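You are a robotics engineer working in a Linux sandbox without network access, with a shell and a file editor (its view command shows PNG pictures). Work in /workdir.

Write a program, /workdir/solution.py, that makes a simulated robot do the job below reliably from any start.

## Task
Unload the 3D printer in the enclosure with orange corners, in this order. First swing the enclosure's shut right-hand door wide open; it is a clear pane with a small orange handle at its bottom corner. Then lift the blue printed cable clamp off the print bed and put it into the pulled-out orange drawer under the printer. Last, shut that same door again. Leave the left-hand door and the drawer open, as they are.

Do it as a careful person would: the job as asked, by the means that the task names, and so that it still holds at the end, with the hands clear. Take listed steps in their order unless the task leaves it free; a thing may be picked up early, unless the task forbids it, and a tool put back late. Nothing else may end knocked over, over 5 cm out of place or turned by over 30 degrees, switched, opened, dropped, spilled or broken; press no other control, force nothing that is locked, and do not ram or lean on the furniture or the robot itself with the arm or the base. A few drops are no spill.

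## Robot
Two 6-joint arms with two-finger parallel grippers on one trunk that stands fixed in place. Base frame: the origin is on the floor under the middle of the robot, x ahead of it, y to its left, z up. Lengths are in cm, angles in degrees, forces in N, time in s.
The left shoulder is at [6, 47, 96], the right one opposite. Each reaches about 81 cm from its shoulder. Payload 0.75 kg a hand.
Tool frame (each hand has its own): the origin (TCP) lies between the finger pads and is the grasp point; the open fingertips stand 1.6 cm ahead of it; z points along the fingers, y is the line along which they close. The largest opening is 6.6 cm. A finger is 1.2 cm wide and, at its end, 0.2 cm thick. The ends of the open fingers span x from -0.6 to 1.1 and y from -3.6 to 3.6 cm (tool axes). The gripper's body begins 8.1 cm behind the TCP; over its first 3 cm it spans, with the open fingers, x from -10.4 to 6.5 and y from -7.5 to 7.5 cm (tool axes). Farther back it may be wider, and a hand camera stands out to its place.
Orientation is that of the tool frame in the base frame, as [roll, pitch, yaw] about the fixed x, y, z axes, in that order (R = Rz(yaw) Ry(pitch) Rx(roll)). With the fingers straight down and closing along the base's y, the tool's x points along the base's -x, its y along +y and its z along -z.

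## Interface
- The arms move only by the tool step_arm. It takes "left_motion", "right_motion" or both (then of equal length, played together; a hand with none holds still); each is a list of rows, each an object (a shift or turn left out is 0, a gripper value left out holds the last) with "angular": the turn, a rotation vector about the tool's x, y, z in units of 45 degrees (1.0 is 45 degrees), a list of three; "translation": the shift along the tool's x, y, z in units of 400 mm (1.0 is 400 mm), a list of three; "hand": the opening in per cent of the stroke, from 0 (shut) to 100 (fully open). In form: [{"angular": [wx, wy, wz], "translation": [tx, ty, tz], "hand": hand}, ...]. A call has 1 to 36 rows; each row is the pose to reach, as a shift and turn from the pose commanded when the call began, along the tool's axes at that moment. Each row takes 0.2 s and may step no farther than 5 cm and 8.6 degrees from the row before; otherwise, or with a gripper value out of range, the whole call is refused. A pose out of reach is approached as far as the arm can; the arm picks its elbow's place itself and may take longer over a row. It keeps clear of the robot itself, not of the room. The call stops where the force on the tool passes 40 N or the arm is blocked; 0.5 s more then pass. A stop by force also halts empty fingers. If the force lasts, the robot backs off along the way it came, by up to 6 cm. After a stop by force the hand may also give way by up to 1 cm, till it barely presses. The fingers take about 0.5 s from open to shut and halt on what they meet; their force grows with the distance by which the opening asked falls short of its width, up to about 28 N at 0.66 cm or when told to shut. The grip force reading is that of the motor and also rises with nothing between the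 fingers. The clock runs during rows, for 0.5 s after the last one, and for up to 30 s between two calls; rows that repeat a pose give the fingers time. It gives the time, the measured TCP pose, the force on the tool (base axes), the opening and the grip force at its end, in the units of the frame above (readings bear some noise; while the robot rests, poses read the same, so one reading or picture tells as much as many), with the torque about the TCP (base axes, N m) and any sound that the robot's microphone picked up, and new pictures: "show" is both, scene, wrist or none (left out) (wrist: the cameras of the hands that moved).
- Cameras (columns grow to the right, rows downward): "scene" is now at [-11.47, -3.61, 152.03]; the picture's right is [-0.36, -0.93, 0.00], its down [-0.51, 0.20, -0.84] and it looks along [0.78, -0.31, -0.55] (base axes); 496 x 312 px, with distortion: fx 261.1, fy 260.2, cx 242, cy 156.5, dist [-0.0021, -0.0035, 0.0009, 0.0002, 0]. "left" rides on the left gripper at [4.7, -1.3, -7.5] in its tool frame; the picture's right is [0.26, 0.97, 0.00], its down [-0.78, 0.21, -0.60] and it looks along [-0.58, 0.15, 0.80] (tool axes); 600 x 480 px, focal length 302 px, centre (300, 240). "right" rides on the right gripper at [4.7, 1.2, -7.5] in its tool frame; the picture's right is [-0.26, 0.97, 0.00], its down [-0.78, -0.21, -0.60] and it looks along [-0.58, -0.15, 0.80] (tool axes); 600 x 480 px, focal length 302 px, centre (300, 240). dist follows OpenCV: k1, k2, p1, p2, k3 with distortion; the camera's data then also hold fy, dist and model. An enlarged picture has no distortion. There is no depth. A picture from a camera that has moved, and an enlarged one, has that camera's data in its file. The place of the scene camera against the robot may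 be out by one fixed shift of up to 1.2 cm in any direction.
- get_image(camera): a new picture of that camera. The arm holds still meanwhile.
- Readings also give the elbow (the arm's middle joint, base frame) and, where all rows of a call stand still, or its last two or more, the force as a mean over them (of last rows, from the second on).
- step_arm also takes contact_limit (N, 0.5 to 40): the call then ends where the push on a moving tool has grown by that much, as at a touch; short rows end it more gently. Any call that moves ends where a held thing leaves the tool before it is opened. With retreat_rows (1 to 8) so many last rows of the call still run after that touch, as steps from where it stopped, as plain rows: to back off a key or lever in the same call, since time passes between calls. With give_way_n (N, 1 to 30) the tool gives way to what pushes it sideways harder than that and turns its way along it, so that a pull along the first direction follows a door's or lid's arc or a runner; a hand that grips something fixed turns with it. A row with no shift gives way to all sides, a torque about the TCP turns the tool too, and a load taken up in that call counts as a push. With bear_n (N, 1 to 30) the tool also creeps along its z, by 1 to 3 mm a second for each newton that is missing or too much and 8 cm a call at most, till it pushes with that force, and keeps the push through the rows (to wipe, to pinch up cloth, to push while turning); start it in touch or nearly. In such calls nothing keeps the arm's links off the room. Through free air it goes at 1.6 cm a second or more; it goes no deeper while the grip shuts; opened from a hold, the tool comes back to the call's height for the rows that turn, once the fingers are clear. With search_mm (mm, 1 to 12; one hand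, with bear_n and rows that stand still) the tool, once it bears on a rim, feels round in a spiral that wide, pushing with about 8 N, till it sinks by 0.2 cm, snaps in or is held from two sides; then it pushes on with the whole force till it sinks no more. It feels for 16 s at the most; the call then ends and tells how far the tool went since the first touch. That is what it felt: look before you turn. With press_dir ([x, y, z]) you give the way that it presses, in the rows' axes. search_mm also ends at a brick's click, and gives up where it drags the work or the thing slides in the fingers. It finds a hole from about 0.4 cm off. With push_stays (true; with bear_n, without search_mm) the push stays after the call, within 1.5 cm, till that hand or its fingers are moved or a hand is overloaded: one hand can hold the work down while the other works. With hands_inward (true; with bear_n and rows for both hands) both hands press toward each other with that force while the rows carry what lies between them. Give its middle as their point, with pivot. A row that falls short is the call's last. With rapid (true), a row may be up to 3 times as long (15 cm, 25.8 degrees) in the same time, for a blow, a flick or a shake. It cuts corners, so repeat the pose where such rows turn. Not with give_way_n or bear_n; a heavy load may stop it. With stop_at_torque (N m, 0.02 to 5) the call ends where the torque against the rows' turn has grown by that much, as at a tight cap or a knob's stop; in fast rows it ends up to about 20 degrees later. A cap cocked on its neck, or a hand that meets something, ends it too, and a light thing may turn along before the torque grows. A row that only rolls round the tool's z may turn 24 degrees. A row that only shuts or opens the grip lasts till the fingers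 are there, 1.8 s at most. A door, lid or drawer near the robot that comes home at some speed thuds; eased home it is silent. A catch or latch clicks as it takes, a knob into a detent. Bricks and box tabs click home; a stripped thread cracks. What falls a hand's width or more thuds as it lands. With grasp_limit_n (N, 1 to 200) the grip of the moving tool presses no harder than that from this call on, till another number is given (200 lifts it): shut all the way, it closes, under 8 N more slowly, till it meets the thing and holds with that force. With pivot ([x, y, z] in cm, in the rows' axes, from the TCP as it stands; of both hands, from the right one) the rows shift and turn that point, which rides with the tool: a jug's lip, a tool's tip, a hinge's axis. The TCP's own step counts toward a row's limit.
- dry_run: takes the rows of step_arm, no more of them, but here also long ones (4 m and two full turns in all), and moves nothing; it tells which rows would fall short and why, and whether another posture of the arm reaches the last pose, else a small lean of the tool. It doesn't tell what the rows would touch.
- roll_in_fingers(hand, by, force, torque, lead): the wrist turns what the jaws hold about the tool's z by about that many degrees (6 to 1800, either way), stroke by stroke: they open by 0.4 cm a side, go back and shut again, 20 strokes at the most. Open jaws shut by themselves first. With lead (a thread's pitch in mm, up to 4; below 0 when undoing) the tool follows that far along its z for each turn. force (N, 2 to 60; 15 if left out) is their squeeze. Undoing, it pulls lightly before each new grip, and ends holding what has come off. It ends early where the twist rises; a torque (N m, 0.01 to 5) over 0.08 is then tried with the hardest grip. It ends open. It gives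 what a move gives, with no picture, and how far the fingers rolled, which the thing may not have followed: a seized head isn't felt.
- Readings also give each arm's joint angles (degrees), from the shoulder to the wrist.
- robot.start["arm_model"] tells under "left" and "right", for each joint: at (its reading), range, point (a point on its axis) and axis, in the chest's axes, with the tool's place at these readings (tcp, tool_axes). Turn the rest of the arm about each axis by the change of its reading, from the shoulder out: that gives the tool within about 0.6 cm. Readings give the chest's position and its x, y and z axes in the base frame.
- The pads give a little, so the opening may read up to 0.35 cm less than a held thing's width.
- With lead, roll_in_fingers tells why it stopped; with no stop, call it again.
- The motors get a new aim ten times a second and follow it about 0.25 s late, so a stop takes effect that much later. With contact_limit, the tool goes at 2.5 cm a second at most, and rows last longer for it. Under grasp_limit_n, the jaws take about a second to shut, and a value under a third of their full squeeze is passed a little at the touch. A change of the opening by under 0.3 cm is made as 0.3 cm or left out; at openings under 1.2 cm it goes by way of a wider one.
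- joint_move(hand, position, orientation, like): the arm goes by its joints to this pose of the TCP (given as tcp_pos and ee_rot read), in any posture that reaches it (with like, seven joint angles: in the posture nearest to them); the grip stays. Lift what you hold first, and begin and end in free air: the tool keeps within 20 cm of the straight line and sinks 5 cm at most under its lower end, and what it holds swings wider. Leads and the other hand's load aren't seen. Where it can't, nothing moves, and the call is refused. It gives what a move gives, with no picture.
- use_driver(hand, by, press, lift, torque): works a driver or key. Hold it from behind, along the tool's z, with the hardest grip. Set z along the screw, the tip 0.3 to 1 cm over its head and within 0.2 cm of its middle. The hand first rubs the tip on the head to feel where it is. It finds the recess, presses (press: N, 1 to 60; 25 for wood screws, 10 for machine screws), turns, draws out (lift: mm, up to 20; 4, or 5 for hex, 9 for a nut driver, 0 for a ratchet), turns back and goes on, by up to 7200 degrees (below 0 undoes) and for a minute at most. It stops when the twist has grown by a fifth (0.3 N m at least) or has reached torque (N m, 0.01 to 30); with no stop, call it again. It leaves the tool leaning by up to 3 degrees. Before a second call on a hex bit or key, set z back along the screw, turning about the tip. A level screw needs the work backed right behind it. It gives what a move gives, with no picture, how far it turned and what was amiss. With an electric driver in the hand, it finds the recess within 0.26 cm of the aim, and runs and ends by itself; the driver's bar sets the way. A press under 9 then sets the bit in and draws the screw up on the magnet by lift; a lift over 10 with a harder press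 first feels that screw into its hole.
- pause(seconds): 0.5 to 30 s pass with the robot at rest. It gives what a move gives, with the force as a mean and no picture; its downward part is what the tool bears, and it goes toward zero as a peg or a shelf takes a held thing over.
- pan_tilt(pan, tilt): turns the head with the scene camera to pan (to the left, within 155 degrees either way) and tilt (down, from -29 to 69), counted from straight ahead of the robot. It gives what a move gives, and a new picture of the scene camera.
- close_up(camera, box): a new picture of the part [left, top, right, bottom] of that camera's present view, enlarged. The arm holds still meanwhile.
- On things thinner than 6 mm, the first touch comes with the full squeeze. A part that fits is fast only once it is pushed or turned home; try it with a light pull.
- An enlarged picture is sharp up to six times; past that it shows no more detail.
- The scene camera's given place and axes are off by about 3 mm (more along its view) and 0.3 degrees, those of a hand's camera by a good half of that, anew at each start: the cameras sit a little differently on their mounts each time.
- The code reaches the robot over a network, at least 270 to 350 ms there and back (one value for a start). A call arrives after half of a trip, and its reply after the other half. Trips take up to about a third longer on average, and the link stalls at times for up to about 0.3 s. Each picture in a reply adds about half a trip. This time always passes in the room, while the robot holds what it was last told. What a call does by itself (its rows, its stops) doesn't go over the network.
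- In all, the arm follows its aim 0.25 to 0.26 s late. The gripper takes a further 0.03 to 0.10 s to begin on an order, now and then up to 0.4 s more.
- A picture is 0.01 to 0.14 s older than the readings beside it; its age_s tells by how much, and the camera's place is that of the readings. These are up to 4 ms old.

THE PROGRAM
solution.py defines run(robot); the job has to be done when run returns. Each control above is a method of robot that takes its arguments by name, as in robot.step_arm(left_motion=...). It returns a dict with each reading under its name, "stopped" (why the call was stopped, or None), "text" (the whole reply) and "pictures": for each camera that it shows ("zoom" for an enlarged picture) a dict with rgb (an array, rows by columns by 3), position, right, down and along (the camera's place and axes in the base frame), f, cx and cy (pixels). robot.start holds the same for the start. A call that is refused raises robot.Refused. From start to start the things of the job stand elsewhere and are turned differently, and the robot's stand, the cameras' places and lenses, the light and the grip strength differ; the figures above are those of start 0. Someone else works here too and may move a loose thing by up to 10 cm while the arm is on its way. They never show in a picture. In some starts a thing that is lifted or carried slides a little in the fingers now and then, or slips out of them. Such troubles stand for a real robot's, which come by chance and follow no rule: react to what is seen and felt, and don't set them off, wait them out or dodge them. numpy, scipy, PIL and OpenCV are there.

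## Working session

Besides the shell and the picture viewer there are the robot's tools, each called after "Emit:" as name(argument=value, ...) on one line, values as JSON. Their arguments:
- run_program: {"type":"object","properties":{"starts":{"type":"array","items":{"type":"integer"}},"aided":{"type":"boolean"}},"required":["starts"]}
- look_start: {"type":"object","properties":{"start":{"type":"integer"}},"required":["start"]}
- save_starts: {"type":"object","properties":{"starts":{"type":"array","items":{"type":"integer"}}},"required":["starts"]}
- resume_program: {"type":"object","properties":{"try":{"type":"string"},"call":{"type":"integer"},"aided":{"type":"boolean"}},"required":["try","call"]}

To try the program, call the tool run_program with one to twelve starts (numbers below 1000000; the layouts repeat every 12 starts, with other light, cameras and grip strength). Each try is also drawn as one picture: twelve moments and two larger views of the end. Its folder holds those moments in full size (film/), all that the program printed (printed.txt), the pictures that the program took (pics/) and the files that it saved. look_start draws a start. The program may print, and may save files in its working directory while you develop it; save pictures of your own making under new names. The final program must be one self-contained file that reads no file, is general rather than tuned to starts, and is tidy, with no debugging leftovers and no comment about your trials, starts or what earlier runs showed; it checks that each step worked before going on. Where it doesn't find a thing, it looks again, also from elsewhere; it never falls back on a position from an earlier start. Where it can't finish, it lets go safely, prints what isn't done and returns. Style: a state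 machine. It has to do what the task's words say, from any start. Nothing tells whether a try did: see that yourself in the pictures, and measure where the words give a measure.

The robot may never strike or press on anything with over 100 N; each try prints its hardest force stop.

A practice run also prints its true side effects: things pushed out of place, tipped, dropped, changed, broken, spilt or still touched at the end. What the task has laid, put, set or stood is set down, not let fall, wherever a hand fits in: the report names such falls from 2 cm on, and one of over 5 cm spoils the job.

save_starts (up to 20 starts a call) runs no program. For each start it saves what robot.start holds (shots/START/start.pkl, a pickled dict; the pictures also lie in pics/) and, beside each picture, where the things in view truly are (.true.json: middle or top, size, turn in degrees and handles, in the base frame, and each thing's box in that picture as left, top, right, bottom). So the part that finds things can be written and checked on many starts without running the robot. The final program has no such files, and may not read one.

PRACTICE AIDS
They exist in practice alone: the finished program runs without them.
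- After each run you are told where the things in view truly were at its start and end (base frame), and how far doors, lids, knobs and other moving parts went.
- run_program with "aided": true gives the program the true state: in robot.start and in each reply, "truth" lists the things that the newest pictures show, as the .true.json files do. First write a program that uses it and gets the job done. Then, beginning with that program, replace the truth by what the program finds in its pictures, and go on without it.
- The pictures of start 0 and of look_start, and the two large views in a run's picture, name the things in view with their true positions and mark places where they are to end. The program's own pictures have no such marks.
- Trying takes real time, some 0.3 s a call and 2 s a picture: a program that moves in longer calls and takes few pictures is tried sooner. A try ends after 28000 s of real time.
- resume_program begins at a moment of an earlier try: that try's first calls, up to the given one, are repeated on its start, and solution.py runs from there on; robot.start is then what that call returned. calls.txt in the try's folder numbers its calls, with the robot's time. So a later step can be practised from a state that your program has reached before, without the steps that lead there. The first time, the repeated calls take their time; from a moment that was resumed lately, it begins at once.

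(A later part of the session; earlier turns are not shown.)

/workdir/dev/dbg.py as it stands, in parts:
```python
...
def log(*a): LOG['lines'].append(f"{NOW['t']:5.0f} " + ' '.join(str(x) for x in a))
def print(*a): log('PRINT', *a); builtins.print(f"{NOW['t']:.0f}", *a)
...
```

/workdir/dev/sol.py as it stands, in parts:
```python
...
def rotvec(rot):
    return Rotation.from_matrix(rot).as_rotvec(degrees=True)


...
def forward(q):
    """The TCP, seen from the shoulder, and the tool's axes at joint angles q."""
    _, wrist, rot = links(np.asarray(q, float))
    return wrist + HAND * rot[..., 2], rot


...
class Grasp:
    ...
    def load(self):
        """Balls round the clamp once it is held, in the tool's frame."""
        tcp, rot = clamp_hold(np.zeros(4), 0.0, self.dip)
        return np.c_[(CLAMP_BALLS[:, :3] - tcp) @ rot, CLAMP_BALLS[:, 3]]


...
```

View /workdir/runs/035_start293/film.png

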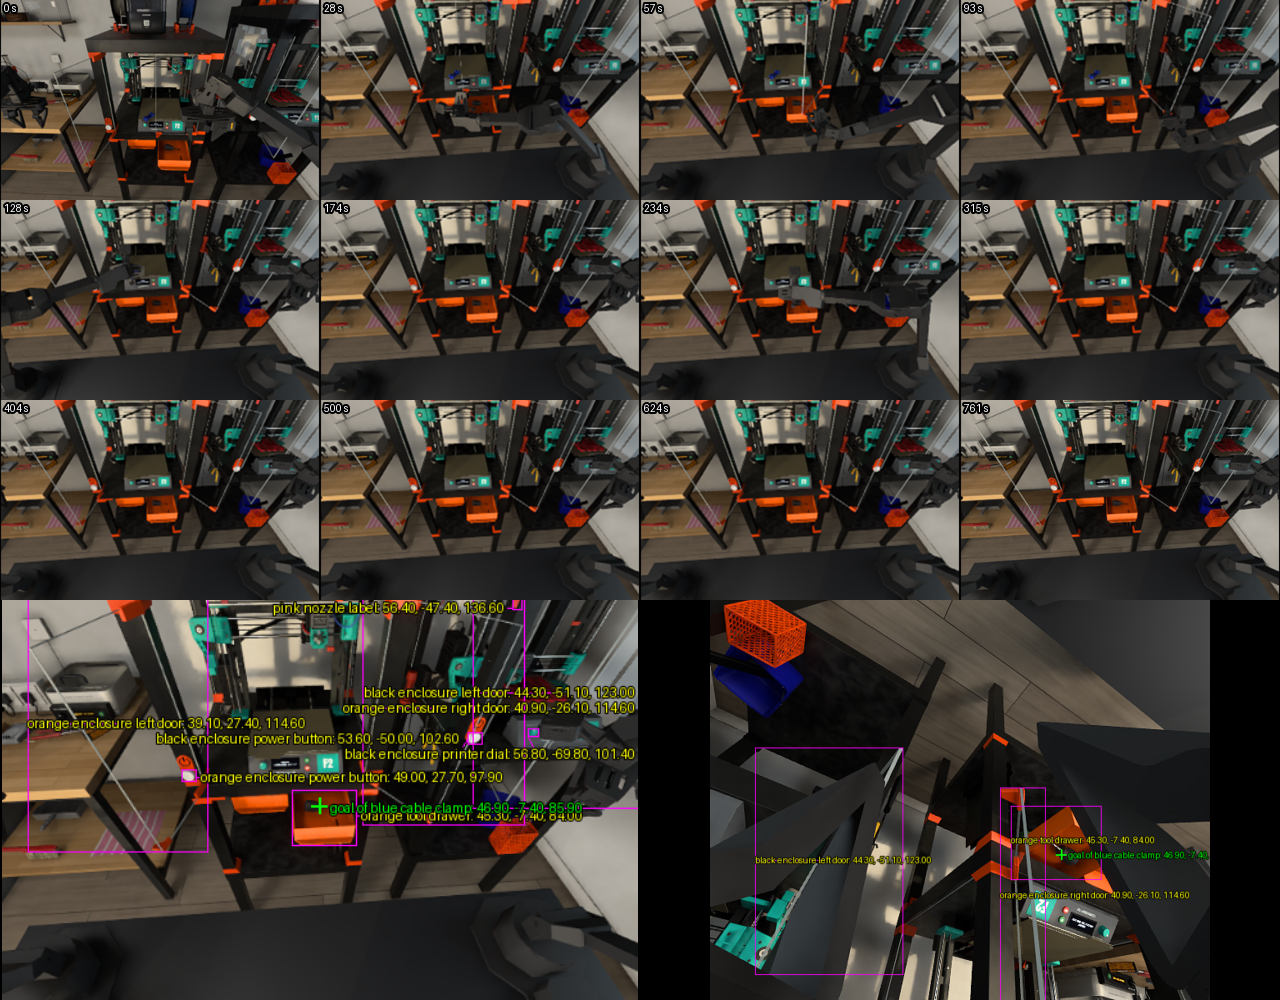

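```bash
cd /workdir/runs/035_start293; python - <<'E'
import cv2,numpy as np
ims=[cv2.resize(cv2.imread(f'pics/{n}.png'),(600,480)) for n in ('062_left','064_left','076_zoom','080_left','082_left','087_right')]
cv2.imwrite('/workdir/tmp/a.png',np.vstack([np.hstack(ims[:3]),np.hstack(ims[3:])]))
E
sed -n 60,75p calls.txt | cut -c1-200; ls film; sed -n 60,70p log.txt | cut -c1-200
```

```text
60 153.8 s close_up
61 161.8 s step_arm
62 162.2 s get_image
63 164.3 s step_arm
64 164.7 s get_image
65 173.6 s step_arm
66 175.2 s step_arm
67 182.3 s step_arm
68 182.6 s get_image
69 185.3 s step_arm
70 185.6 s get_image
71 186.2 s close_up
72 196.1 s step_arm
73 199.8 s step_arm
74 200.1 s close_up
75 201.2 s close_up
00_0s.png
01_28s.png
02_57s.png
03_93s.png
04_128s.png
05_174s.png
06_234s.png
07_315s.png
08_404s.png
09_500s.png
10_624s.png
11_761s.png
  109   sightings 15 [array([ 6.23, 26.22,  6.5 ])]
  109   fit 16 [ 0.2  -0.1   0.   -0.   -0.    2.92] 93 0.72
  109   clamp [  6.23  26.22   6.5  140.  ] -> [  6.43  26.11   6.5  142.92] overlap 0.87 -> 0.95 
  109   setting 17 -12.84
  109 == PICK_CLAMP 
  109   grasp left score 0.3 skew 32 dip 32
  109   grasp right score -0.8 skew 48 dip 20
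  109   place [ -6.34  12.75  -9.9  -72.  ] dip 56 tilt 24 cpu 0.8
  109   route 16 len 187 gap 3.2 cpu 0.7
  125   l p=[-7.81 19.79  9.11] miss=[ 0.19 -0.21 -0.89] e=65 up=1 trim=[-0.03 -0.07  0.73] F=[-11.  19.  -5.] w=6.61 
  125   fit 18 [-0.43  0.29  0.08  1.52  0.09 -0.77] 93 0.68
```

View /workdir/tmp/a.png

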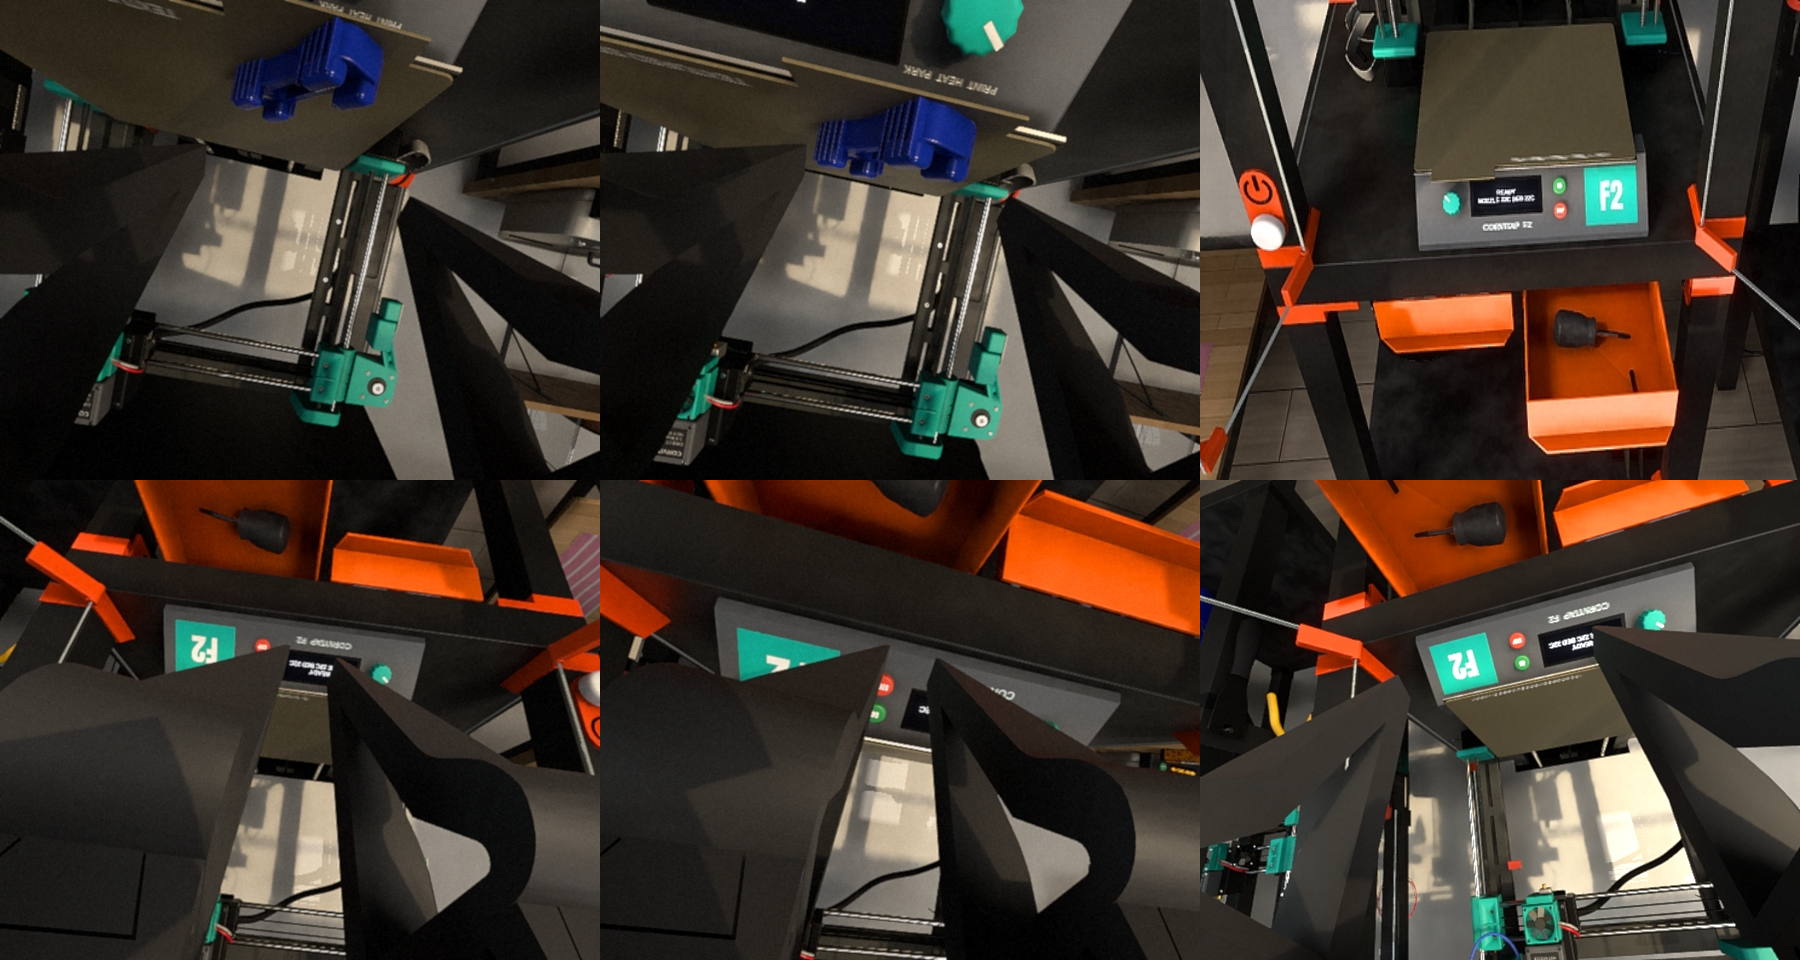

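Emit:
run_program(starts=[293], aided=true)

```text
start 293: the program ran to its end; ended at 326 s after 119 calls; force stops 2, the hardest at 40 N; side effects: none; picture: runs/036_start293/film.png
truly, at the start (base frame, cm): orange enclosure right door middle [49.4, -8.9, 114.6], turned to 0.0 degrees (shut 0.0, open 130.0); blue cable clamp middle [55.9, 6.4, 100.5], turned -127.0 degrees; orange tool drawer middle [45.3, -7.4, 84.0], slid to 13.0 (shut 0.0, open 16.0); orange enclosure left door middle [39.1, 27.4, 114.6], turned to 105.0 degrees (shut 0.0, open 130.0); orange enclosure power button middle [49.0, 27.7, 97.9], slid to -0.0 (shut 0.0, open 0.3); orange enclosure printer stop key middle [52.1, -3.8, 95.8], slid to -0.0 (shut 0.0, open 0.2); orange enclosure printer start key middle [53.6, -3.8, 97.4], slid to -0.0 (shut 0.0, open 0.2); hex key middle [41.0, -7.2, 83.3], turned -86.0 degrees; stubby screwdriver middle [47.5, -7.2, 84.7], turned -95.0 degrees; orange enclosure printer dial middle [52.7, 8.4, 96.9], turned to -50.0 degrees (shut -50.0, open 50.0); black enclosure left door middle [44.3, -51.1, 123.0], turned to 99.0 degrees (shut 0.0, open 130.0)
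truly, at the end (base frame, cm): orange enclosure right door middle [49.4, -8.9, 114.6], turned to -0.0 degrees (shut 0.0, open 130.0); blue cable clamp middle [43.3, -3.8, 84.0], turned -26.0 degrees; orange tool drawer middle [45.3, -7.4, 84.0], slid to 13.0 (shut 0.0, open 16.0); black enclosure left door middle [44.3, -51.1, 123.0], turned to 99.0 degrees (shut 0.0, open 130.0); orange enclosure left door middle [39.1, 27.4, 114.6], turned to 105.0 degrees (shut 0.0, open 130.0); black enclosure power button middle [53.6, -50.0, 102.6], slid to -0.0 (shut 0.0, open 0.3); orange enclosure power button middle [49.0, 27.7, 97.9], slid to -0.0 (shut 0.0, open 0.3); pink nozzle label middle [56.4, -47.4, 136.6], turned -90.0 degrees; black enclosure printer dial middle [56.8, -69.8, 101.4], turned to -50.0 degrees (shut -50.0, open 50.0)
truly, parts that move: orange enclosure right door turns from 0 (shut) to 130 (open) degrees: 0 at the start, 0 to 126.6 on the way, -0 at the end; orange tool drawer slides from 0 (shut) to 160 (open) mm: 130 at the start, 130 to 130 on the way, 130 at the end; orange enclosure left door turns from 0 (shut) to 130 (open) degrees: 105 at the start, 105 to 105 on the way, 105 at the end; orange enclosure power button slides from 0 (shut) to 3 (open) mm: -0 at the start, -0 to -0 on the way, -0 at the end; orange enclosure printer stop key slides from 0 (shut) to 2 (open) mm: -0 at the start, -0 to -0 on the way, -0 at the end; orange enclosure printer start key slides from 0 (shut) to 2 (open) mm: -0 at the start, -0 to -0 on the way, -0 at the end; orange enclosure printer dial turns from -50 (shut) to 50 (open) degrees: -50 at the start, -50 to -50 on the way, -50 at the end; black enclosure left door turns from 0 (shut) to 130 (open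) degrees: 99 at the start, 99 to 99 on the way, 99 at the end
118 Setback in PICK_CLAMP: the clamp is no longer where it was
325 Done: the clamp is in the drawer and the door is shut.
```

```bash
cd /workdir/runs/036_start293; awk '$1>=100 && $1<=240' log.txt | grep -v " fit \| setting \|calib" | cut -c1-220; sed -n 44,58p ../035_start293/calls.txt
```

```text
  101   r p=[-29.22 -26.98  18.84] miss=[-0.28  0.31 -0.17] e=116 up=0 trim=[ 0.39 -0.19 -0.13] F=[  3.   1. -10.] w=6.61 
  101   door 126.3  TRUE clamp [ 6.5 26.   7.5] yaw -37 tilt 0 door 126.6
  101 == FIND_CLAMP  TRUE clamp [ 6.5 26.   7.5] yaw -37 tilt 0 door 126.6
  101   sightings 15 [array([ 6.25, 26.21,  6.5 ])]
  101   clamp [  6.25  26.21   6.5  140.  ] -> [  6.44  26.13   6.5  143.03] overlap 0.88 -> 0.95  TRUE clamp [ 6.5 26.   7.5] yaw -37 tilt 0 door 126.6
  101 == PICK_CLAMP  TRUE clamp [ 6.5 26.   7.5] yaw -37 tilt 0 door 126.6
  101   grasp left score 0.3 skew 32 dip 32
  101   grasp right score -0.8 skew 48 dip 20
  101   place [ -6.34  12.75  -9.9  -72.  ] dip 56 tilt 24 cpu 0.8
  101   route 11 len 195 gap 3.3 cpu 0.5
  115   l p=[-7.83 20.04  8.94] miss=[ 0.17  0.04 -1.06] e=66 up=1 trim=[-0.01 -0.28  0.85] F=[-10.  21.  -5.] w=6.61 
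  115   grip 6.6 -> 6.61 
  115   route 2 len 15 gap 2.6 cpu 0.0
  118   l p=[ 2.05 27.12 12.84] miss=[ 0.04 -0.18  0.23] e=72 up=0 trim=[-0.04 -0.1   0.63] F=[ 14. -20.   4.] w=6.61 
  118   clamp [  6.44  26.13   6.5  143.03] -> [  6.44  26.13   6.5  143.03] overlap 0.00 -> 0.00  TRUE clamp [12.5 19.   7.5] yaw -38 tilt 0 door 126.6
  118 PRINT Setback in PICK_CLAMP: the clamp is no longer where it was
  118 == RECOVER  TRUE clamp [12.5 19.   7.5] yaw -38 tilt 0 door 126.6
  118   grip 6.6 -> 6.61 
  118   door 126.3  TRUE clamp [12.5 19.   7.5] yaw -38 tilt 0 door 126.6
  118   route 11 len 154 gap 2.7 cpu 0.8
  130   l p=[-29.31  67.01  19.66] miss=[-0.03  0.24  0.77] e=113 up=0 trim=[-0.   -0.34 -0.14] F=[ 6. -2.  8.] w=6.61 
  130   door 126.3  TRUE clamp [12.5 19.   7.5] yaw -38 tilt 0 door 126.6
  130 == FIND_CLAMP  TRUE clamp [12.5 19.   7.5] yaw -38 tilt 0 door 126.6
  130   sightings 27 [array([12.38, 19.19,  6.5 ])]
  130   clamp [ 12.38  19.19   6.5  140.  ] -> [ 12.55  19.08   6.5  141.73] overlap 0.89 -> 0.95  TRUE clamp [12.5 19.   7.5] yaw -38 tilt 0 door 126.6
  130 == PICK_CLAMP  TRUE clamp [12.5 19.   7.5] yaw -38 tilt 0 door 126.6
  130   grasp left score -0.8 skew 32 dip 22
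  130   grasp right score -0.5 skew 48 dip 30
  130   place [-6.34 15.75 -9.9  64.  ] dip 68 tilt 38 cpu 2.3
  130   grip 6.6 -> 6.61 
  130   route 12 len 169 gap 3.2 cpu 0.4
  143   r p=[ 8.59 19.33 11.74] miss=[ 0.35 -0.15 -0.77] e=35 up=1 trim=[ 0.05 -0.04  0.64] F=[-23. -25.  -6.] w=6.61 
  143   clamp [ 12.55  19.08   6.5  141.73] -> [ 12.61  19.2    6.49 140.37] overlap 0.88 -> 0.91  TRUE clamp [12.5 19.   7.5] yaw -38 tilt 0 door 126.6
  146   r p=[ 9.57 19.71  9.99] miss=[ 0.08 -0.15 -0.17] e=28 up=1 trim=[-0.02  0.11  0.81] F=[-21. -27.  -6.] w=6.61 
  146   clamp [ 12.61  19.2    6.49 140.37] -> [ 12.65  19.17   6.55 140.08] overlap 0.88 -> 0.91  TRUE clamp [12.5 19.   7.5] yaw -38 tilt 0 door 126.6
  148   r p=[10.47 20.18  8.46] miss=[-0.03  0.19  0.16] e=19 up=1 trim=[-0.02  0.11  0.81] F=[-15. -19.  -2.] w=6.61 T
  150   grip 3.1 -> 3.11 
  152   grip 6.6 -> 6.61 
  156   r p=[ 8.27 20.16 12.71] miss=[-0.09  0.48  0.16] e=25 up=0 trim=[ 0.1  -0.28  0.71] F=[22. 29.  4.] w=6.61 
  156 == FIND_CLAMP  TRUE clamp [14.  19.6  7.5] yaw -14 tilt 0 door 126.6
  156   route 12 len 182 gap 3.3 cpu 0.6
  167   r p=[-28.82 -27.4   19.81] miss=[-0.07 -0.17  0.91] e=113 up=0 trim=[ 0.16 -0.12 -0.21] F=[ 3.  1. -9.] w=6.61 
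  167   sightings 36 [array([13.78, 19.74,  6.5 ])]
  167   clamp [ 13.78  19.74   6.5  170.  ] -> [ 14.09  19.65   6.51 166.14] overlap 0.78 -> 0.92  TRUE clamp [14.  19.6  7.5] yaw -14 tilt 0 door 126.6
  167 == PICK_CLAMP  TRUE clamp [14.  19.6  7.5] yaw -14 tilt 0 door 126.6
  167   grasp left score -0.9 skew 8 dip 24
  167   grasp right score 0.1 skew 36 dip 32
  167   place [-6.34 15.75 -9.9  64.  ] dip 68 tilt 36 cpu 2.6
  167   grip 6.6 -> 6.61 
  167   route 12 len 182 gap 3.5 cpu 0.9
  182   r p=[ 9.93 18.85 11.73] miss=[ 0.26  0.05 -0.88] e=42 up=1 trim=[-0.09 -0.16  0.67] F=[-22. -23.  -6.] w=6.61 
  182   clamp [ 14.09  19.65   6.51 166.14] -> [ 14.12  19.8    6.6  164.88] overlap 0.76 -> 0.83  TRUE clamp [14.  19.6  7.5] yaw -14 tilt 0 door 126.6
  185   r p=[10.7  19.47 10.47] miss=[-0.06  0.    0.15] e=38 up=1 trim=[-0.02 -0.17  0.52] F=[-18. -20.  -4.] w=6.61 
  185   clamp [ 14.12  19.8    6.6  164.88] -> [ 13.99  19.76   6.66 165.06] overlap 0.82 -> 0.81  TRUE clamp [14.  19.6  7.5] yaw -14 tilt 0 door 126.6
  187   r p=[11.39 19.64  8.41] miss=[-0.14 -0.12 -0.02] e=38 up=1 trim=[-0.02 -0.17  0.52] F=[-6. -6.  4.] w=6.61 T
  189   grip 3.1 -> 3.11 
  191   grip 6.6 -> 6.61 
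  194   r p=[ 9.42 19.   12.37] miss=[-0.12  0.01 -0.4 ] e=40 up=0 trim=[ 0.13 -0.15  0.65] F=[22. 25.  2.] w=6.61 
  194 == FIND_CLAMP  TRUE clamp [14.  20.8  7.5] yaw 21 tilt 0 door 126.6
  194   route 12 len 161 gap 3.2 cpu 0.4
  203   r p=[-28.88 -27.33  19.62] miss=[-0.13 -0.09  0.72] e=113 up=0 trim=[ 0.26 -0.06 -0.07] F=[7. 2. 8.] w=6.61 
  203   sightings 45 [array([13.96, 20.85,  6.5 ])]
  203   clamp [13.96 20.85  6.5  20.  ] -> [14.11 20.86  6.5  22.7 ] overlap 0.88 -> 0.93  TRUE clamp [14.  20.8  7.5] yaw 21 tilt 0 door 126.6
  203 == PICK_CLAMP  TRUE clamp [14.  20.8  7.5] yaw 21 tilt 0 door 126.6
  203   grasp left score -1.6 skew -28 dip 24
  203   grasp right score 1.1 skew 0 dip 32
  203   place [-6.34 15.75 -9.9  64.  ] dip 68 tilt 36 cpu 2.3
  209   grip 5.0 -> 5.0 
  209   route 11 len 158 gap 3.2 cpu 0.2
  217   r p=[ 9.94 18.99 11.97] miss=[ 0.29 -0.   -0.64] e=41 up=1 trim=[-0.02 -0.05  0.57] F=[-23. -24.  -6.] w=5.0 
  217   clamp [14.11 20.86  6.5  22.7 ] -> [13.98 21.15  6.68 22.1 ] overlap 0.66 -> 0.75  TRUE clamp [14.  20.8  7.5] yaw 21 tilt 0 door 126.6
  219   r p=[10.62 19.82 10.77] miss=[0.04 0.06 0.36] e=38 up=1 trim=[-0.06 -0.12  0.21] F=[-0. -1.  5.] w=5.0 
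  219   clamp [13.98 21.15  6.68 22.1 ] -> [14.11 21.13  6.62 22.04] overlap 0.73 -> 0.76  TRUE clamp [14.  20.8  7.5] yaw 21 tilt 0 door 126.6
  222   r p=[11.46 20.15  8.37] miss=[-0.13  0.04 -0.02] e=37 up=1 trim=[-0.06 -0.12  0.21] F=[-22. -24.  -2.] w=5.0 T
  223   grip 0 -> 2.38 
  226   r p=[ 9.42 19.34 12.38] miss=[-0.21  0.03 -0.34] e=40 up=0 trim=[ 0.18 -0.12  0.32] F=[27. 28.  4.] w=2.38 
  226 == STOW_CLAMP  TRUE clamp [12.  20.2 11.3] yaw 21 tilt 5 door 126.6
  226   route 11 len 51 gap 2.9 cpu 0.2
  230   r p=[-6.56 15.14  2.  ] miss=[ 0.05 -0.07  0.09] e=72 up=1 trim=[ 0.13 -0.05  0.23] F=[2. 4. 6.] w=2.38 
  232   r p=[-6.54 15.12  2.15] miss=[ 0.07 -0.08  0.25] e=72 up=0 trim=[0.06 0.03 0.16] F=[14. 15. -0.] w=2.38 
  234   r p=[-6.61 15.18 -3.63] miss=[-0.   -0.02 -0.04] e=78 up=1 trim=[0.06 0.03 0.16] F=[4. 3. 7.] w=2.38 T
  238   r p=[-7.15 13.81 -7.38] miss=[0.16 0.06 0.38] e=86 up=1 trim=[0.06 0.03 0.16] F=[ 3.  3. 10.] w=2.38 T
44 124.8 s step_arm
45 125.2 s get_image
46 127.9 s step_arm
47 128.2 s get_image
48 130.7 s step_arm
49 130.9 s get_image
50 133.0 s step_arm
51 134.6 s step_arm
52 137.0 s step_arm
53 139.3 s step_arm
54 141.1 s step_arm
55 141.4 s close_up
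56 151.0 s step_arm
57 152.0 s step_arm
58 152.3 s close_up
```

```bash
cd /workdir; cat > solution.py <<'E'
def run(robot):
    def tell(r):
        print(r['t'], r.get('left_grip_width'), r.get('left_gripper_force'), r.get('left_tcp_pos'), r.get('left_ee_rot'),
              [(t['centre'], t['yaw'], t['tilt']) for t in r.get('truth', []) or [] if 'clamp' in t['name']])
    tell(robot.start)
    tell(robot.get_image(camera='left'))
    tell(robot.get_image(camera='scene'))
    for k in range(3):
        tell(robot.pause(seconds=1.0)); tell(robot.get_image(camera='left'))
E
cat runs/035_start293/calls.txt | sed -n 50,54p; ls runs/035_start293
```

```text
50 133.0 s step_arm
51 134.6 s step_arm
52 137.0 s step_arm
53 139.3 s step_arm
54 141.1 s step_arm
calls.txt
film
film.png
log.pkl
log.txt
pics
printed.txt
solution.py
```

Emit:
resume_program(try="035_start293", call=52, aided=true)

```text
start 293: the program crashed; ended at 138 s after 1 calls; force stops 1, the hardest at 40 N; side effects: clamp is still touched; picture: runs/037_start293/film.png
truly, at the start (base frame, cm): orange enclosure right door middle [49.4, -8.9, 114.6], turned to 0.0 degrees (shut 0.0, open 130.0); blue cable clamp middle [55.9, 6.4, 100.5], turned -127.0 degrees; orange tool drawer middle [45.3, -7.4, 84.0], slid to 13.0 (shut 0.0, open 16.0); orange enclosure left door middle [39.1, 27.4, 114.6], turned to 105.0 degrees (shut 0.0, open 130.0); orange enclosure power button middle [49.0, 27.7, 97.9], slid to -0.0 (shut 0.0, open 0.3); orange enclosure printer stop key middle [52.1, -3.8, 95.8], slid to -0.0 (shut 0.0, open 0.2); orange enclosure printer start key middle [53.6, -3.8, 97.4], slid to -0.0 (shut 0.0, open 0.2); hex key middle [41.0, -7.2, 83.3], turned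 -86.0 degrees; stubby screwdriver middle [47.5, -7.2, 84.7], turned -95.0 degrees; orange enclosure printer dial middle [52.7, 8.4, 96.9], turned to -50.0 degrees (shut -50.0, open 50.0); black enclosure left door middle [44.3, -51.1, 123.0], turned to 99.0 degrees (shut 0.0, open 130.0)
truly, at the end (base frame, cm): orange enclosure right door middle [40.9, -26.1, 114.6], turned to 127.0 degrees (shut 0.0, open 130.0); blue cable clamp middle [54.1, 7.9, 102.1], turned -95.0 degrees; orange tool drawer middle [45.3, -7.4, 84.0], slid to 13.0 (shut 0.0, open 16.0); orange enclosure printer dial middle [52.7, 8.4, 96.9], turned to -50.0 degrees (shut -50.0, open 50.0); orange enclosure printer start key middle [53.6, -3.8, 97.4], slid to -0.0 (shut 0.0, open 0.2); orange enclosure printer stop key middle [52.1, -3.8, 95.8], slid to -0.0 (shut 0.0, open 0.2); textured steel sheet middle [65.2, -0.1, 99.5], turned -90.0 degrees; orange enclosure print bed middle [66.0, -0.1, 98.9], slid to -15.0 (shut -15.0, open 5.0); orange nozzle drawer middle [58.3, 10.5, 84.0], slid to 0.0 (shut 0.0, open 16.0); orange enclosure left door middle [39.1, 27.4, 114.6], turned to 105.0 degrees (shut 0.0, open 130.0); stubby screwdriver middle [47.5, -7.2, 84.7], turned -95.0 degrees; black enclosure left door middle [44.3, -51.1, 123.0], turned to 99.0 degrees (shut 0.0, open 130.0); orange enclosure printer gantry middle [79.2, 9.6, 123.0], slid to 19.0 (shut -0.6, open 19.0); black enclosure power button middle [53.6, -50.0, 102.6], slid to -0.0 (shut 0.0, open 0.3); orange enclosure print head middle [75.8, -7.8, 125.2], slid to 7.8 (shut -11.0, open 11.0); print head cable middle [88.5, 5.9, 120.6]
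truly, parts that move: orange enclosure right door turns from 0 (shut) to 130 (open) degrees: 0 at the start, 0 to 127 on the way, 127 at the end; orange tool drawer slides from 0 (shut) to 160 (open) mm: 130 at the start, 130 to 130 on the way, 130 at the end; orange enclosure left door turns from 0 (shut) to 130 (open) degrees: 105 at the start, 105 to 105 on the way, 105 at the end; orange enclosure power button slides from 0 (shut) to 3 (open) mm: -0 at the start, -0 to -0 on the way, -0 at the end; orange enclosure printer stop key slides from 0 (shut) to 2 (open) mm: -0 at the start, -0 to -0 on the way, -0 at the end; orange enclosure printer start key slides from 0 (shut) to 2 (open) mm: -0 at the start, -0 to -0 on the way, -0 at the end; orange enclosure printer dial turns from -50 (shut) to 50 (open) degrees: -50 at the start, -50 to -50 on the way, -50 at the end; black enclosure left door turns from 0 (shut) to 130 (open) degrees: 99 at the start, 99 to 99 on the way, 99 at the end
137.0 2.38 33.5 [51.49, 8.09, 105.35] [173.6, 57.0, 167.0] [([54.1, 7.9, 102.1], -95.0, 23)]
Traceback (most recent call last):
  File "solution.py", line 6, in run
    tell(robot.get_image(camera='left'))
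    ~~~~^^^^^^^^^^^^^^^^^^^^^^^^^^^^^^^^
  File "solution.py", line 3, in tell
    print(r['t'], r.get('left_grip_width'), r.get('left_gripper_force'), r.get('left_tcp_pos'), r.get('left_ee_rot'),
          ~^^^^^
KeyError: 't'
```

```bash
cd /workdir/runs/037_start293; ls pics; python - <<'E'
import cv2,numpy as np,glob
f=sorted(glob.glob('pics/*.png')); print(f)
cv2.imwrite('/workdir/tmp/a.png',np.hstack([cv2.resize(cv2.imread(x),(600,480)) for x in f[-2:]]))
E
```

```text
071_left.json
071_left.png
['pics/071_left.png']
```

View /workdir/tmp/a.png

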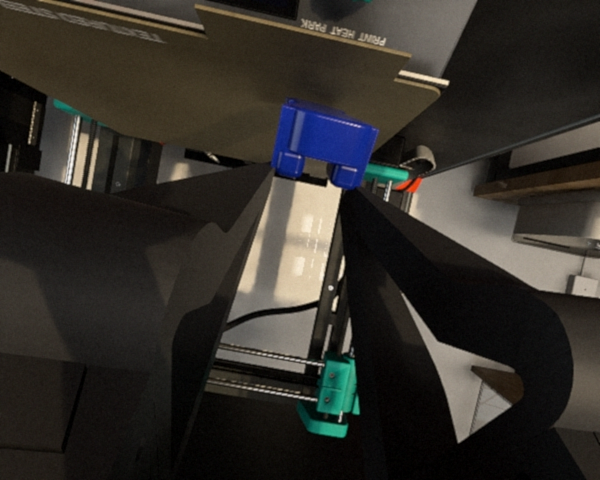

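```bash
cd /workdir; cat > solution.py <<'E'
import numpy as np
from scipy.spatial.transform import Rotation
def run(robot):
    def tell(r):
        print(r.get('t'), r.get('left_grip_width'), r.get('left_gripper_force'), r.get('left_tcp_pos'), r.get('left_ee_rot'),
              [(t['centre'], t['yaw'], t['tilt']) for t in r.get('truth', []) or [] if 'clamp' in t['name']])
    tell(robot.start)
    tell(robot.get_image(camera='left'))
    R = Rotation.from_euler('xyz', robot.start['left_ee_rot'], degrees=True).as_matrix()
    for k in range(5):
        d = R.T @ np.array([-0.4, 0.1, 0.9]) / 40
        tell(robot.step_arm(left_motion=[{'translation': d.tolist()}], show='wrist'))
E
```

```text
(no output)
```

Emit:
resume_program(try="035_start293", call=51, aided=true)

```text
start 293: the program ran to its end; ended at 141 s after 6 calls; force stops 1, the hardest at 40 N; side effects: clamp is still touched; picture: runs/038_start293/film.png
truly, at the start (base frame, cm): orange enclosure right door middle [49.4, -8.9, 114.6], turned to 0.0 degrees (shut 0.0, open 130.0); blue cable clamp middle [55.9, 6.4, 100.5], turned -127.0 degrees; orange tool drawer middle [45.3, -7.4, 84.0], slid to 13.0 (shut 0.0, open 16.0); orange enclosure left door middle [39.1, 27.4, 114.6], turned to 105.0 degrees (shut 0.0, open 130.0); orange enclosure power button middle [49.0, 27.7, 97.9], slid to -0.0 (shut 0.0, open 0.3); orange enclosure printer stop key middle [52.1, -3.8, 95.8], slid to -0.0 (shut 0.0, open 0.2); orange enclosure printer start key middle [53.6, -3.8, 97.4], slid to -0.0 (shut 0.0, open 0.2); hex key middle [41.0, -7.2, 83.3], turned -86.0 degrees; stubby screwdriver middle [47.5, -7.2, 84.7], turned -95.0 degrees; orange enclosure printer dial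 middle [52.7, 8.4, 96.9], turned to -50.0 degrees (shut -50.0, open 50.0); black enclosure left door middle [44.3, -51.1, 123.0], turned to 99.0 degrees (shut 0.0, open 130.0)
truly, at the end (base frame, cm): orange enclosure right door middle [40.9, -26.1, 114.6], turned to 127.0 degrees (shut 0.0, open 130.0); blue cable clamp middle [55.6, 7.8, 102.5], turned -94.0 degrees; orange tool drawer middle [45.3, -7.4, 84.0], slid to 13.0 (shut 0.0, open 16.0); orange enclosure printer dial middle [52.7, 8.4, 96.9], turned to -50.0 degrees (shut -50.0, open 50.0); orange enclosure printer start key middle [53.6, -3.8, 97.4], slid to -0.0 (shut 0.0, open 0.2); orange enclosure printer stop key middle [52.1, -3.8, 95.8], slid to -0.0 (shut 0.0, open 0.2); textured steel sheet middle [65.2, -0.1, 99.5], turned -90.0 degrees; orange enclosure print bed middle [66.0, -0.1, 98.9], slid to -15.0 (shut -15.0, open 5.0); orange nozzle drawer middle [58.3, 10.5, 84.0], slid to 0.0 (shut 0.0, open 16.0); stubby screwdriver middle [47.5, -7.2, 84.7], turned -95.0 degrees; orange enclosure left door middle [39.1, 27.4, 114.6], turned to 105.0 degrees (shut 0.0, open 130.0); black enclosure left door middle [44.3, -51.1, 123.0], turned to 99.0 degrees (shut 0.0, open 130.0); orange enclosure printer gantry middle [79.2, 9.6, 123.0], slid to 19.0 (shut -0.6, open 19.0); black enclosure power button middle [53.6, -50.0, 102.6], slid to -0.0 (shut 0.0, open 0.3); orange enclosure print head middle [75.8, -7.8, 125.2], slid to 7.8 (shut -11.0, open 11.0); print head cable middle [88.5, 5.9, 120.6]
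truly, parts that move: orange enclosure right door turns from 0 (shut) to 130 (open) degrees: 0 at the start, 0 to 127 on the way, 127 at the end; orange tool drawer slides from 0 (shut) to 160 (open) mm: 130 at the start, 130 to 130 on the way, 130 at the end; orange enclosure left door turns from 0 (shut) to 130 (open) degrees: 105 at the start, 105 to 105 on the way, 105 at the end; orange enclosure power button slides from 0 (shut) to 3 (open) mm: -0 at the start, -0 to -0 on the way, -0 at the end; orange enclosure printer stop key slides from 0 (shut) to 2 (open) mm: -0 at the start, -0 to -0 on the way, -0 at the end; orange enclosure printer start key slides from 0 (shut) to 2 (open) mm: -0 at the start, -0 to -0 on the way, -0 at the end; orange enclosure printer dial turns from -50 (shut) to 50 (open) degrees: -50 at the start, -50 to -50 on the way, -50 at the end; black enclosure left door turns from 0 (shut) to 130 (open) degrees: 99 at the start, 99 to 99 on the way, 99 at the end
134.6 2.42 33.1 [53.78, 7.54, 101.2] [174.2, 57.8, 167.1] [([57.3, 7.3, 100.5], -94.0, 0)]
None None None None None [([57.3, 7.3, 100.5], -94.0, 0)]
136.1 2.42 33.2 [53.69, 7.63, 101.24] [173.4, 57.5, 166.5] [([57.2, 7.3, 100.5], -94.0, 0)]
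137.4 2.42 32.8 [53.31, 7.77, 101.24] [172.4, 56.7, 165.9] [([56.8, 7.5, 100.5], -94.0, 1)]
138.6 2.42 32.6 [52.88, 7.9, 101.71] [171.9, 56.1, 165.4] [([56.4, 7.6, 100.9], -94.0, 1)]
139.8 2.42 33.0 [52.44, 7.95, 102.44] [171.7, 56.0, 165.3] [([55.9, 7.7, 101.7], -94.0, 1)]
140.9 2.42 32.5 [52.13, 8.08, 103.24] [171.6, 56.0, 165.2] [([55.6, 7.8, 102.5], -94.0, 1)]
```

```bash
cd /workdir; cat > solution.py <<'E'
import numpy as np
from scipy.spatial.transform import Rotation
def run(robot):
    def tell(r):
        print(r.get('t'), r.get('left_grip_width'), r.get('left_gripper_force'), r.get('left_tcp_pos'), r.get('stopped'),
              [(t['centre'], t['yaw'], t['tilt']) for t in r.get('truth', []) or [] if 'clamp' in t['name']])
    tell(robot.start)
    for k in range(6):
        tell(robot.get_image(camera='left')); tell(robot.pause(seconds=0.5))
E
```

```text
(no output)
```

Emit:
resume_program(try="035_start293", call=52, aided=true)

```text
start 293: the program ran to its end; ended at 148 s after 12 calls; force stops 0; side effects: clamp is still touched; picture: runs/039_start293/film.png
truly, at the start (base frame, cm): orange enclosure right door middle [49.4, -8.9, 114.6], turned to 0.0 degrees (shut 0.0, open 130.0); blue cable clamp middle [55.9, 6.4, 100.5], turned -127.0 degrees; orange tool drawer middle [45.3, -7.4, 84.0], slid to 13.0 (shut 0.0, open 16.0); orange enclosure left door middle [39.1, 27.4, 114.6], turned to 105.0 degrees (shut 0.0, open 130.0); orange enclosure power button middle [49.0, 27.7, 97.9], slid to -0.0 (shut 0.0, open 0.3); orange enclosure printer stop key middle [52.1, -3.8, 95.8], slid to -0.0 (shut 0.0, open 0.2); orange enclosure printer start key middle [53.6, -3.8, 97.4], slid to -0.0 (shut 0.0, open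 0.2); hex key middle [41.0, -7.2, 83.3], turned -86.0 degrees; stubby screwdriver middle [47.5, -7.2, 84.7], turned -95.0 degrees; orange enclosure printer dial middle [52.7, 8.4, 96.9], turned to -50.0 degrees (shut -50.0, open 50.0); black enclosure left door middle [44.3, -51.1, 123.0], turned to 99.0 degrees (shut 0.0, open 130.0)
truly, at the end (base frame, cm): orange enclosure right door middle [40.9, -26.1, 114.6], turned to 127.0 degrees (shut 0.0, open 130.0); blue cable clamp middle [54.1, 7.9, 102.4], turned -95.0 degrees; orange tool drawer middle [45.3, -7.4, 84.0], slid to 13.0 (shut 0.0, open 16.0); orange enclosure printer dial middle [52.7, 8.4, 96.9], turned to -50.0 degrees (shut -50.0, open 50.0); orange enclosure printer start key middle [53.6, -3.8, 97.4], slid to -0.0 (shut 0.0, open 0.2); orange enclosure printer stop key middle [52.1, -3.8, 95.8], slid to -0.0 (shut 0.0, open 0.2); textured steel sheet middle [65.2, -0.1, 99.5], turned -90.0 degrees; orange enclosure print bed middle [66.0, -0.1, 98.9], slid to -15.0 (shut -15.0, open 5.0); orange nozzle drawer middle [58.3, 10.5, 84.0], slid to 0.0 (shut 0.0, open 16.0); orange enclosure left door middle [39.1, 27.4, 114.6], turned to 105.0 degrees (shut 0.0, open 130.0); stubby screwdriver middle [47.5, -7.2, 84.7], turned -95.0 degrees; black enclosure left door middle [44.3, -51.1, 123.0], turned to 99.0 degrees (shut 0.0, open 130.0); orange enclosure printer gantry middle [79.2, 9.6, 123.0], slid to 19.0 (shut -0.6, open 19.0); black enclosure power button middle [53.6, -50.0, 102.6], slid to -0.0 (shut 0.0, open 0.3); orange enclosure print head middle [75.8, -7.8, 125.2], slid to 7.8 (shut -11.0, open 11.0); print head cable middle [88.5, 5.9, 120.6]
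truly, parts that move: orange enclosure right door turns from 0 (shut) to 130 (open) degrees: 0 at the start, 0 to 127 on the way, 127 at the end; orange tool drawer slides from 0 (shut) to 160 (open) mm: 130 at the start, 130 to 130 on the way, 130 at the end; orange enclosure left door turns from 0 (shut) to 130 (open) degrees: 105 at the start, 105 to 105 on the way, 105 at the end; orange enclosure power button slides from 0 (shut) to 3 (open) mm: -0 at the start, -0 to -0 on the way, -0 at the end; orange enclosure printer stop key slides from 0 (shut) to 2 (open) mm: -0 at the start, -0 to -0 on the way, -0 at the end; orange enclosure printer start key slides from 0 (shut) to 2 (open) mm: -0 at the start, -0 to -0 on the way, -0 at the end; orange enclosure printer dial turns from -50 (shut) to 50 (open) degrees: -50 at the start, -50 to -50 on the way, -50 at the end; black enclosure left door turns from 0 (shut) to 130 (open) degrees: 99 at the start, 99 to 99 on the way, 99 at the end
137.0 2.38 33.5 [51.49, 8.09, 105.35] None [([54.1, 7.9, 102.1], -95.0, 23)]
None None None None None [([54.1, 7.9, 102.1], -95.0, 23)]
138.8 2.38 33.3 [51.49, 8.1, 105.43] None [([54.1, 7.9, 102.2], -95.0, 23)]
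None None None None None [([54.1, 7.9, 102.2], -95.0, 23)]
140.6 2.38 33.0 [51.47, 8.09, 105.47] None [([54.1, 7.9, 102.2], -95.0, 23)]
None None None None None [([54.1, 7.9, 102.2], -95.0, 23)]
142.4 2.38 33.5 [51.46, 8.09, 105.52] None [([54.1, 7.9, 102.3], -95.0, 23)]
None None None None None [([54.1, 7.9, 102.3], -95.0, 23)]
144.2 2.38 33.0 [51.42, 8.1, 105.58] None [([54.1, 7.9, 102.3], -95.0, 23)]
None None None None None [([54.1, 7.9, 102.3], -95.0, 23)]
145.9 2.38 33.2 [51.4, 8.1, 105.63] None [([54.1, 7.9, 102.4], -95.0, 23)]
None None None None None [([54.1, 7.9, 102.4], -95.0, 23)]
147.7 2.38 33.0 [51.4, 8.1, 105.67] None [([54.1, 7.9, 102.4], -95.0, 23)]
```

```bash
cd /workdir; cat > solution.py <<'E'
import numpy as np
from scipy.spatial.transform import Rotation
def run(robot):
    def tell(r):
        print(r.get('t'), r.get('left_grip_width'), r.get('left_gripper_force'), r.get('left_tcp_pos'), r.get('stopped'), r.get('heard'),
              [(t['centre'], t['yaw'], t['tilt']) for t in r.get('truth', []) or [] if 'clamp' in t['name']])
    tell(robot.start)
    R = Rotation.from_euler('xyz', robot.start['left_ee_rot'], degrees=True).as_matrix()
    for k in range(14):
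        d = R.T @ np.array([0, 0, 0.9]) / 40
        tell(robot.step_arm(left_motion=[{'translation': d.tolist()}], show='wrist'))
E
```

```text
(no output)
```

Emit:
resume_program(try="035_start293", call=51, aided=true)

```text
start 293: the program ran to its end; ended at 151 s after 14 calls; force stops 0; side effects: clamp is still touched; picture: runs/040_start293/film.png
truly, at the start (base frame, cm): orange enclosure right door middle [49.4, -8.9, 114.6], turned to 0.0 degrees (shut 0.0, open 130.0); blue cable clamp middle [55.9, 6.4, 100.5], turned -127.0 degrees; orange tool drawer middle [45.3, -7.4, 84.0], slid to 13.0 (shut 0.0, open 16.0); orange enclosure left door middle [39.1, 27.4, 114.6], turned to 105.0 degrees (shut 0.0, open 130.0); orange enclosure power button middle [49.0, 27.7, 97.9], slid to -0.0 (shut 0.0, open 0.3); orange enclosure printer stop key middle [52.1, -3.8, 95.8], slid to -0.0 (shut 0.0, open 0.2); orange enclosure printer start key middle [53.6, -3.8, 97.4], slid to -0.0 (shut 0.0, open 0.2); hex key middle [41.0, -7.2, 83.3], turned -86.0 degrees; stubby screwdriver middle [47.5, -7.2, 84.7], turned -95.0 degrees; orange enclosure printer dial middle [52.7, 8.4, 96.9], turned to -50.0 degrees (shut -50.0, open 50.0); black enclosure left door middle [44.3, -51.1, 123.0], turned to 99.0 degrees (shut 0.0, open 130.0)
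truly, at the end (base frame, cm): orange enclosure right door middle [40.9, -26.1, 114.6], turned to 127.0 degrees (shut 0.0, open 130.0); blue cable clamp middle [57.3, 7.1, 111.1], turned -95.0 degrees; orange tool drawer middle [45.3, -7.4, 84.0], slid to 13.0 (shut 0.0, open 16.0); orange enclosure printer dial middle [52.7, 8.4, 96.9], turned to -50.0 degrees (shut -50.0, open 50.0); orange enclosure printer start key middle [53.6, -3.8, 97.4], slid to -0.0 (shut 0.0, open 0.2); textured steel sheet middle [65.2, -0.1, 99.5], turned -90.0 degrees; orange enclosure print bed middle [66.0, -0.1, 98.9], slid to -15.0 (shut -15.0, open 5.0); orange enclosure printer stop key middle [52.1, -3.8, 95.8], slid to -0.0 (shut 0.0, open 0.2); orange enclosure left door middle [39.1, 27.4, 114.6], turned to 105.0 degrees (shut 0.0, open 130.0); orange enclosure power button middle [49.0, 27.7, 97.9], slid to -0.0 (shut 0.0, open 0.3); black enclosure left door middle [44.3, -51.1, 123.0], turned to 99.0 degrees (shut 0.0, open 130.0); orange enclosure printer gantry middle [79.2, 9.6, 123.0], slid to 19.0 (shut -0.6, open 19.0); orange nozzle drawer middle [58.3, 10.5, 84.0], slid to 0.0 (shut 0.0, open 16.0); orange enclosure print head middle [75.8, -7.8, 125.2], slid to 7.8 (shut -11.0, open 11.0); stubby screwdriver middle [47.5, -7.2, 84.7], turned -95.0 degrees; black enclosure power button middle [53.6, -50.0, 102.6], slid to -0.0 (shut 0.0, open 0.3)
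truly, parts that move: orange enclosure right door turns from 0 (shut) to 130 (open) degrees: 0 at the start, 0 to 127 on the way, 127 at the end; orange tool drawer slides from 0 (shut) to 160 (open) mm: 130 at the start, 130 to 130 on the way, 130 at the end; orange enclosure left door turns from 0 (shut) to 130 (open) degrees: 105 at the start, 105 to 105 on the way, 105 at the end; orange enclosure power button slides from 0 (shut) to 3 (open) mm: -0 at the start, -0 to -0 on the way, -0 at the end; orange enclosure printer stop key slides from 0 (shut) to 2 (open) mm: -0 at the start, -0 to -0 on the way, -0 at the end; orange enclosure printer start key slides from 0 (shut) to 2 (open) mm: -0 at the start, -0 to -0 on the way, -0 at the end; orange enclosure printer dial turns from -50 (shut) to 50 (open) degrees: -50 at the start, -50 to -50 on the way, -50 at the end; black enclosure left door turns from 0 (shut) to 130 (open) degrees: 99 at the start, 99 to 99 on the way, 99 at the end
134.6 2.42 33.1 [53.78, 7.54, 101.2] None None [([57.3, 7.3, 100.5], -94.0, 0)]
135.6 2.42 33.4 [53.75, 7.58, 101.22] None None [([57.2, 7.3, 100.5], -94.0, 0)]
136.8 2.42 33.6 [53.66, 7.71, 101.26] None None [([57.1, 7.4, 100.5], -94.0, 1)]
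138.0 2.42 32.9 [53.66, 7.62, 101.91] None None [([57.2, 7.3, 101.1], -95.0, 1)]
139.1 2.42 32.8 [53.73, 7.59, 102.44] None None [([57.2, 7.3, 101.6], -94.0, 2)]
140.3 2.42 33.1 [53.78, 7.53, 103.0] None None [([57.2, 7.2, 102.2], -95.0, 2)]
141.4 2.42 32.8 [53.89, 7.44, 103.98] None None [([57.3, 7.2, 103.2], -95.0, 2)]
142.6 2.42 32.8 [53.89, 7.43, 104.48] None None [([57.3, 7.2, 103.7], -95.0, 2)]
143.7 2.42 32.6 [53.9, 7.42, 105.42] None None [([57.4, 7.1, 104.6], -95.0, 2)]
144.9 2.42 32.6 [53.91, 7.43, 106.24] None None [([57.4, 7.1, 105.4], -95.0, 2)]
146.1 2.42 33.3 [53.86, 7.51, 107.18] None None [([57.3, 7.2, 106.4], -95.0, 2)]
147.3 2.42 32.8 [53.9, 7.39, 108.33] None None [([57.3, 7.1, 107.5], -95.0, 2)]
148.4 2.42 32.5 [53.94, 7.36, 109.61] None None [([57.4, 7.1, 108.8], -95.0, 1)]
149.6 2.42 33.2 [53.93, 7.43, 110.62] None None [([57.4, 7.1, 109.8], -95.0, 1)]
150.8 2.42 33.4 [53.88, 7.42, 111.89] None None [([57.3, 7.1, 111.1], -95.0, 1)]
```

```bash
cd /workdir/dev; python - <<'E'
import pickle,numpy as np
from sol import *
np.set_printoptions(precision=2,suppress=True,linewidth=200)
L=pickle.load(open('../runs/035_start293/log.pkl','rb'))
Ms=[m for m in L['moves'] if 130<m['t']<140]
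for m in Ms: print(m['t'],m['rising'],m['cmd'],m['q'],m['goal'], forward(m['cmd'])[0]+[6,47,96], forward(m['q'])[0]+[6,47,96])
a,b=Ms[1],Ms[2]
(p0,R0),(p1,R1)=forward(a['cmd']),forward(b['cmd'])
print(((p1-p0)@R0).tolist(), rotvec(R0.T@R1).tolist())
E
ls /workdir/runs/035_start293/ /workdir/runs/040_start293; head -c 600 /workdir/runs/040_start293/calls.txt
```

```text
130.7 [1 1 1 1 0 0] [-51.78  27.36  74.79  57.46  47.23 -72.83] [-51.83  27.25  74.76  57.19  47.68 -72.72] [-51.8   26.8   75.43  57.82  46.96 -73.45] [ 52.83   7.51 103.03] [ 52.75   7.61 103.08]
133.0 [1 1 1 1 0 0] [-50.58  28.92  75.61  58.76  44.08 -73.94] [-50.66  28.97  75.53  58.54  44.25 -73.76] [-50.57  28.56  76.26  59.4   43.68 -74.88] [ 53.81   7.54 101.28] [ 53.74   7.5  101.23]
137.0 [0 0 1 0 1 1] [-52.62  21.61  75.16  54.38  49.14 -68.47] [-52.39  23.67  75.76  54.42  49.13 -68.45] [-52.3   23.53  76.01  55.46  48.02 -69.92] [ 51.16   8.12 107.88] [ 51.46   8.12 105.36]
139.3 [1 1 1 0 1 1] [-56.94  26.02  68.97  50.07  46.31 -59.45] [-56.94  26.85  69.15  50.07  46.31 -59.45] [-52.11  40.53  57.55 -13.86  52.38  28.17] [ 48.74   1.64 107.3 ] [ 48.8    1.54 106.28]
[-4.151163294768695, 0.5391284671399165, -5.784705873787924] [0.5924741360075004, -1.0310741713279221, -1.1672856200723851]
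/workdir/runs/035_start293/:
calls.txt
film
film.png
log.pkl
log.txt
pics
printed.txt
solution.py

/workdir/runs/040_start293:
calls.txt
film
film.png
pics
printed.txt
solution.py
1 2.4 s pan_tilt
2 2.9 s close_up
3 6.1 s step_arm
4 11.6 s step_arm
5 11.9 s close_up
6 12.5 s close_up
7 13.4 s close_up
8 14.2 s close_up
9 20.9 s step_arm
10 21.3 s get_image
11 23.5 s step_arm
12 27.7 s step_arm
13 28.0 s get_image
14 30.8 s step_arm
15 31.1 s get_image
16 33.1 s step_arm
17 34.9 s step_arm
18 36.5 s step_arm
19 37.7 s step_arm
20 39.0 s step_arm
21 40.2 s step_arm
22 41.4 s step_arm
23 49.4 s step_arm
24 57.4 s step_arm
25 59.8 s step_arm
26 61.5 s step_arm
27 64.1 s step_arm
28 64.4 s close_up
29 67.5 s step_arm
30 73.7 s step_arm
31 80.7 s step_arm
32 83.4 s step_arm
3
```

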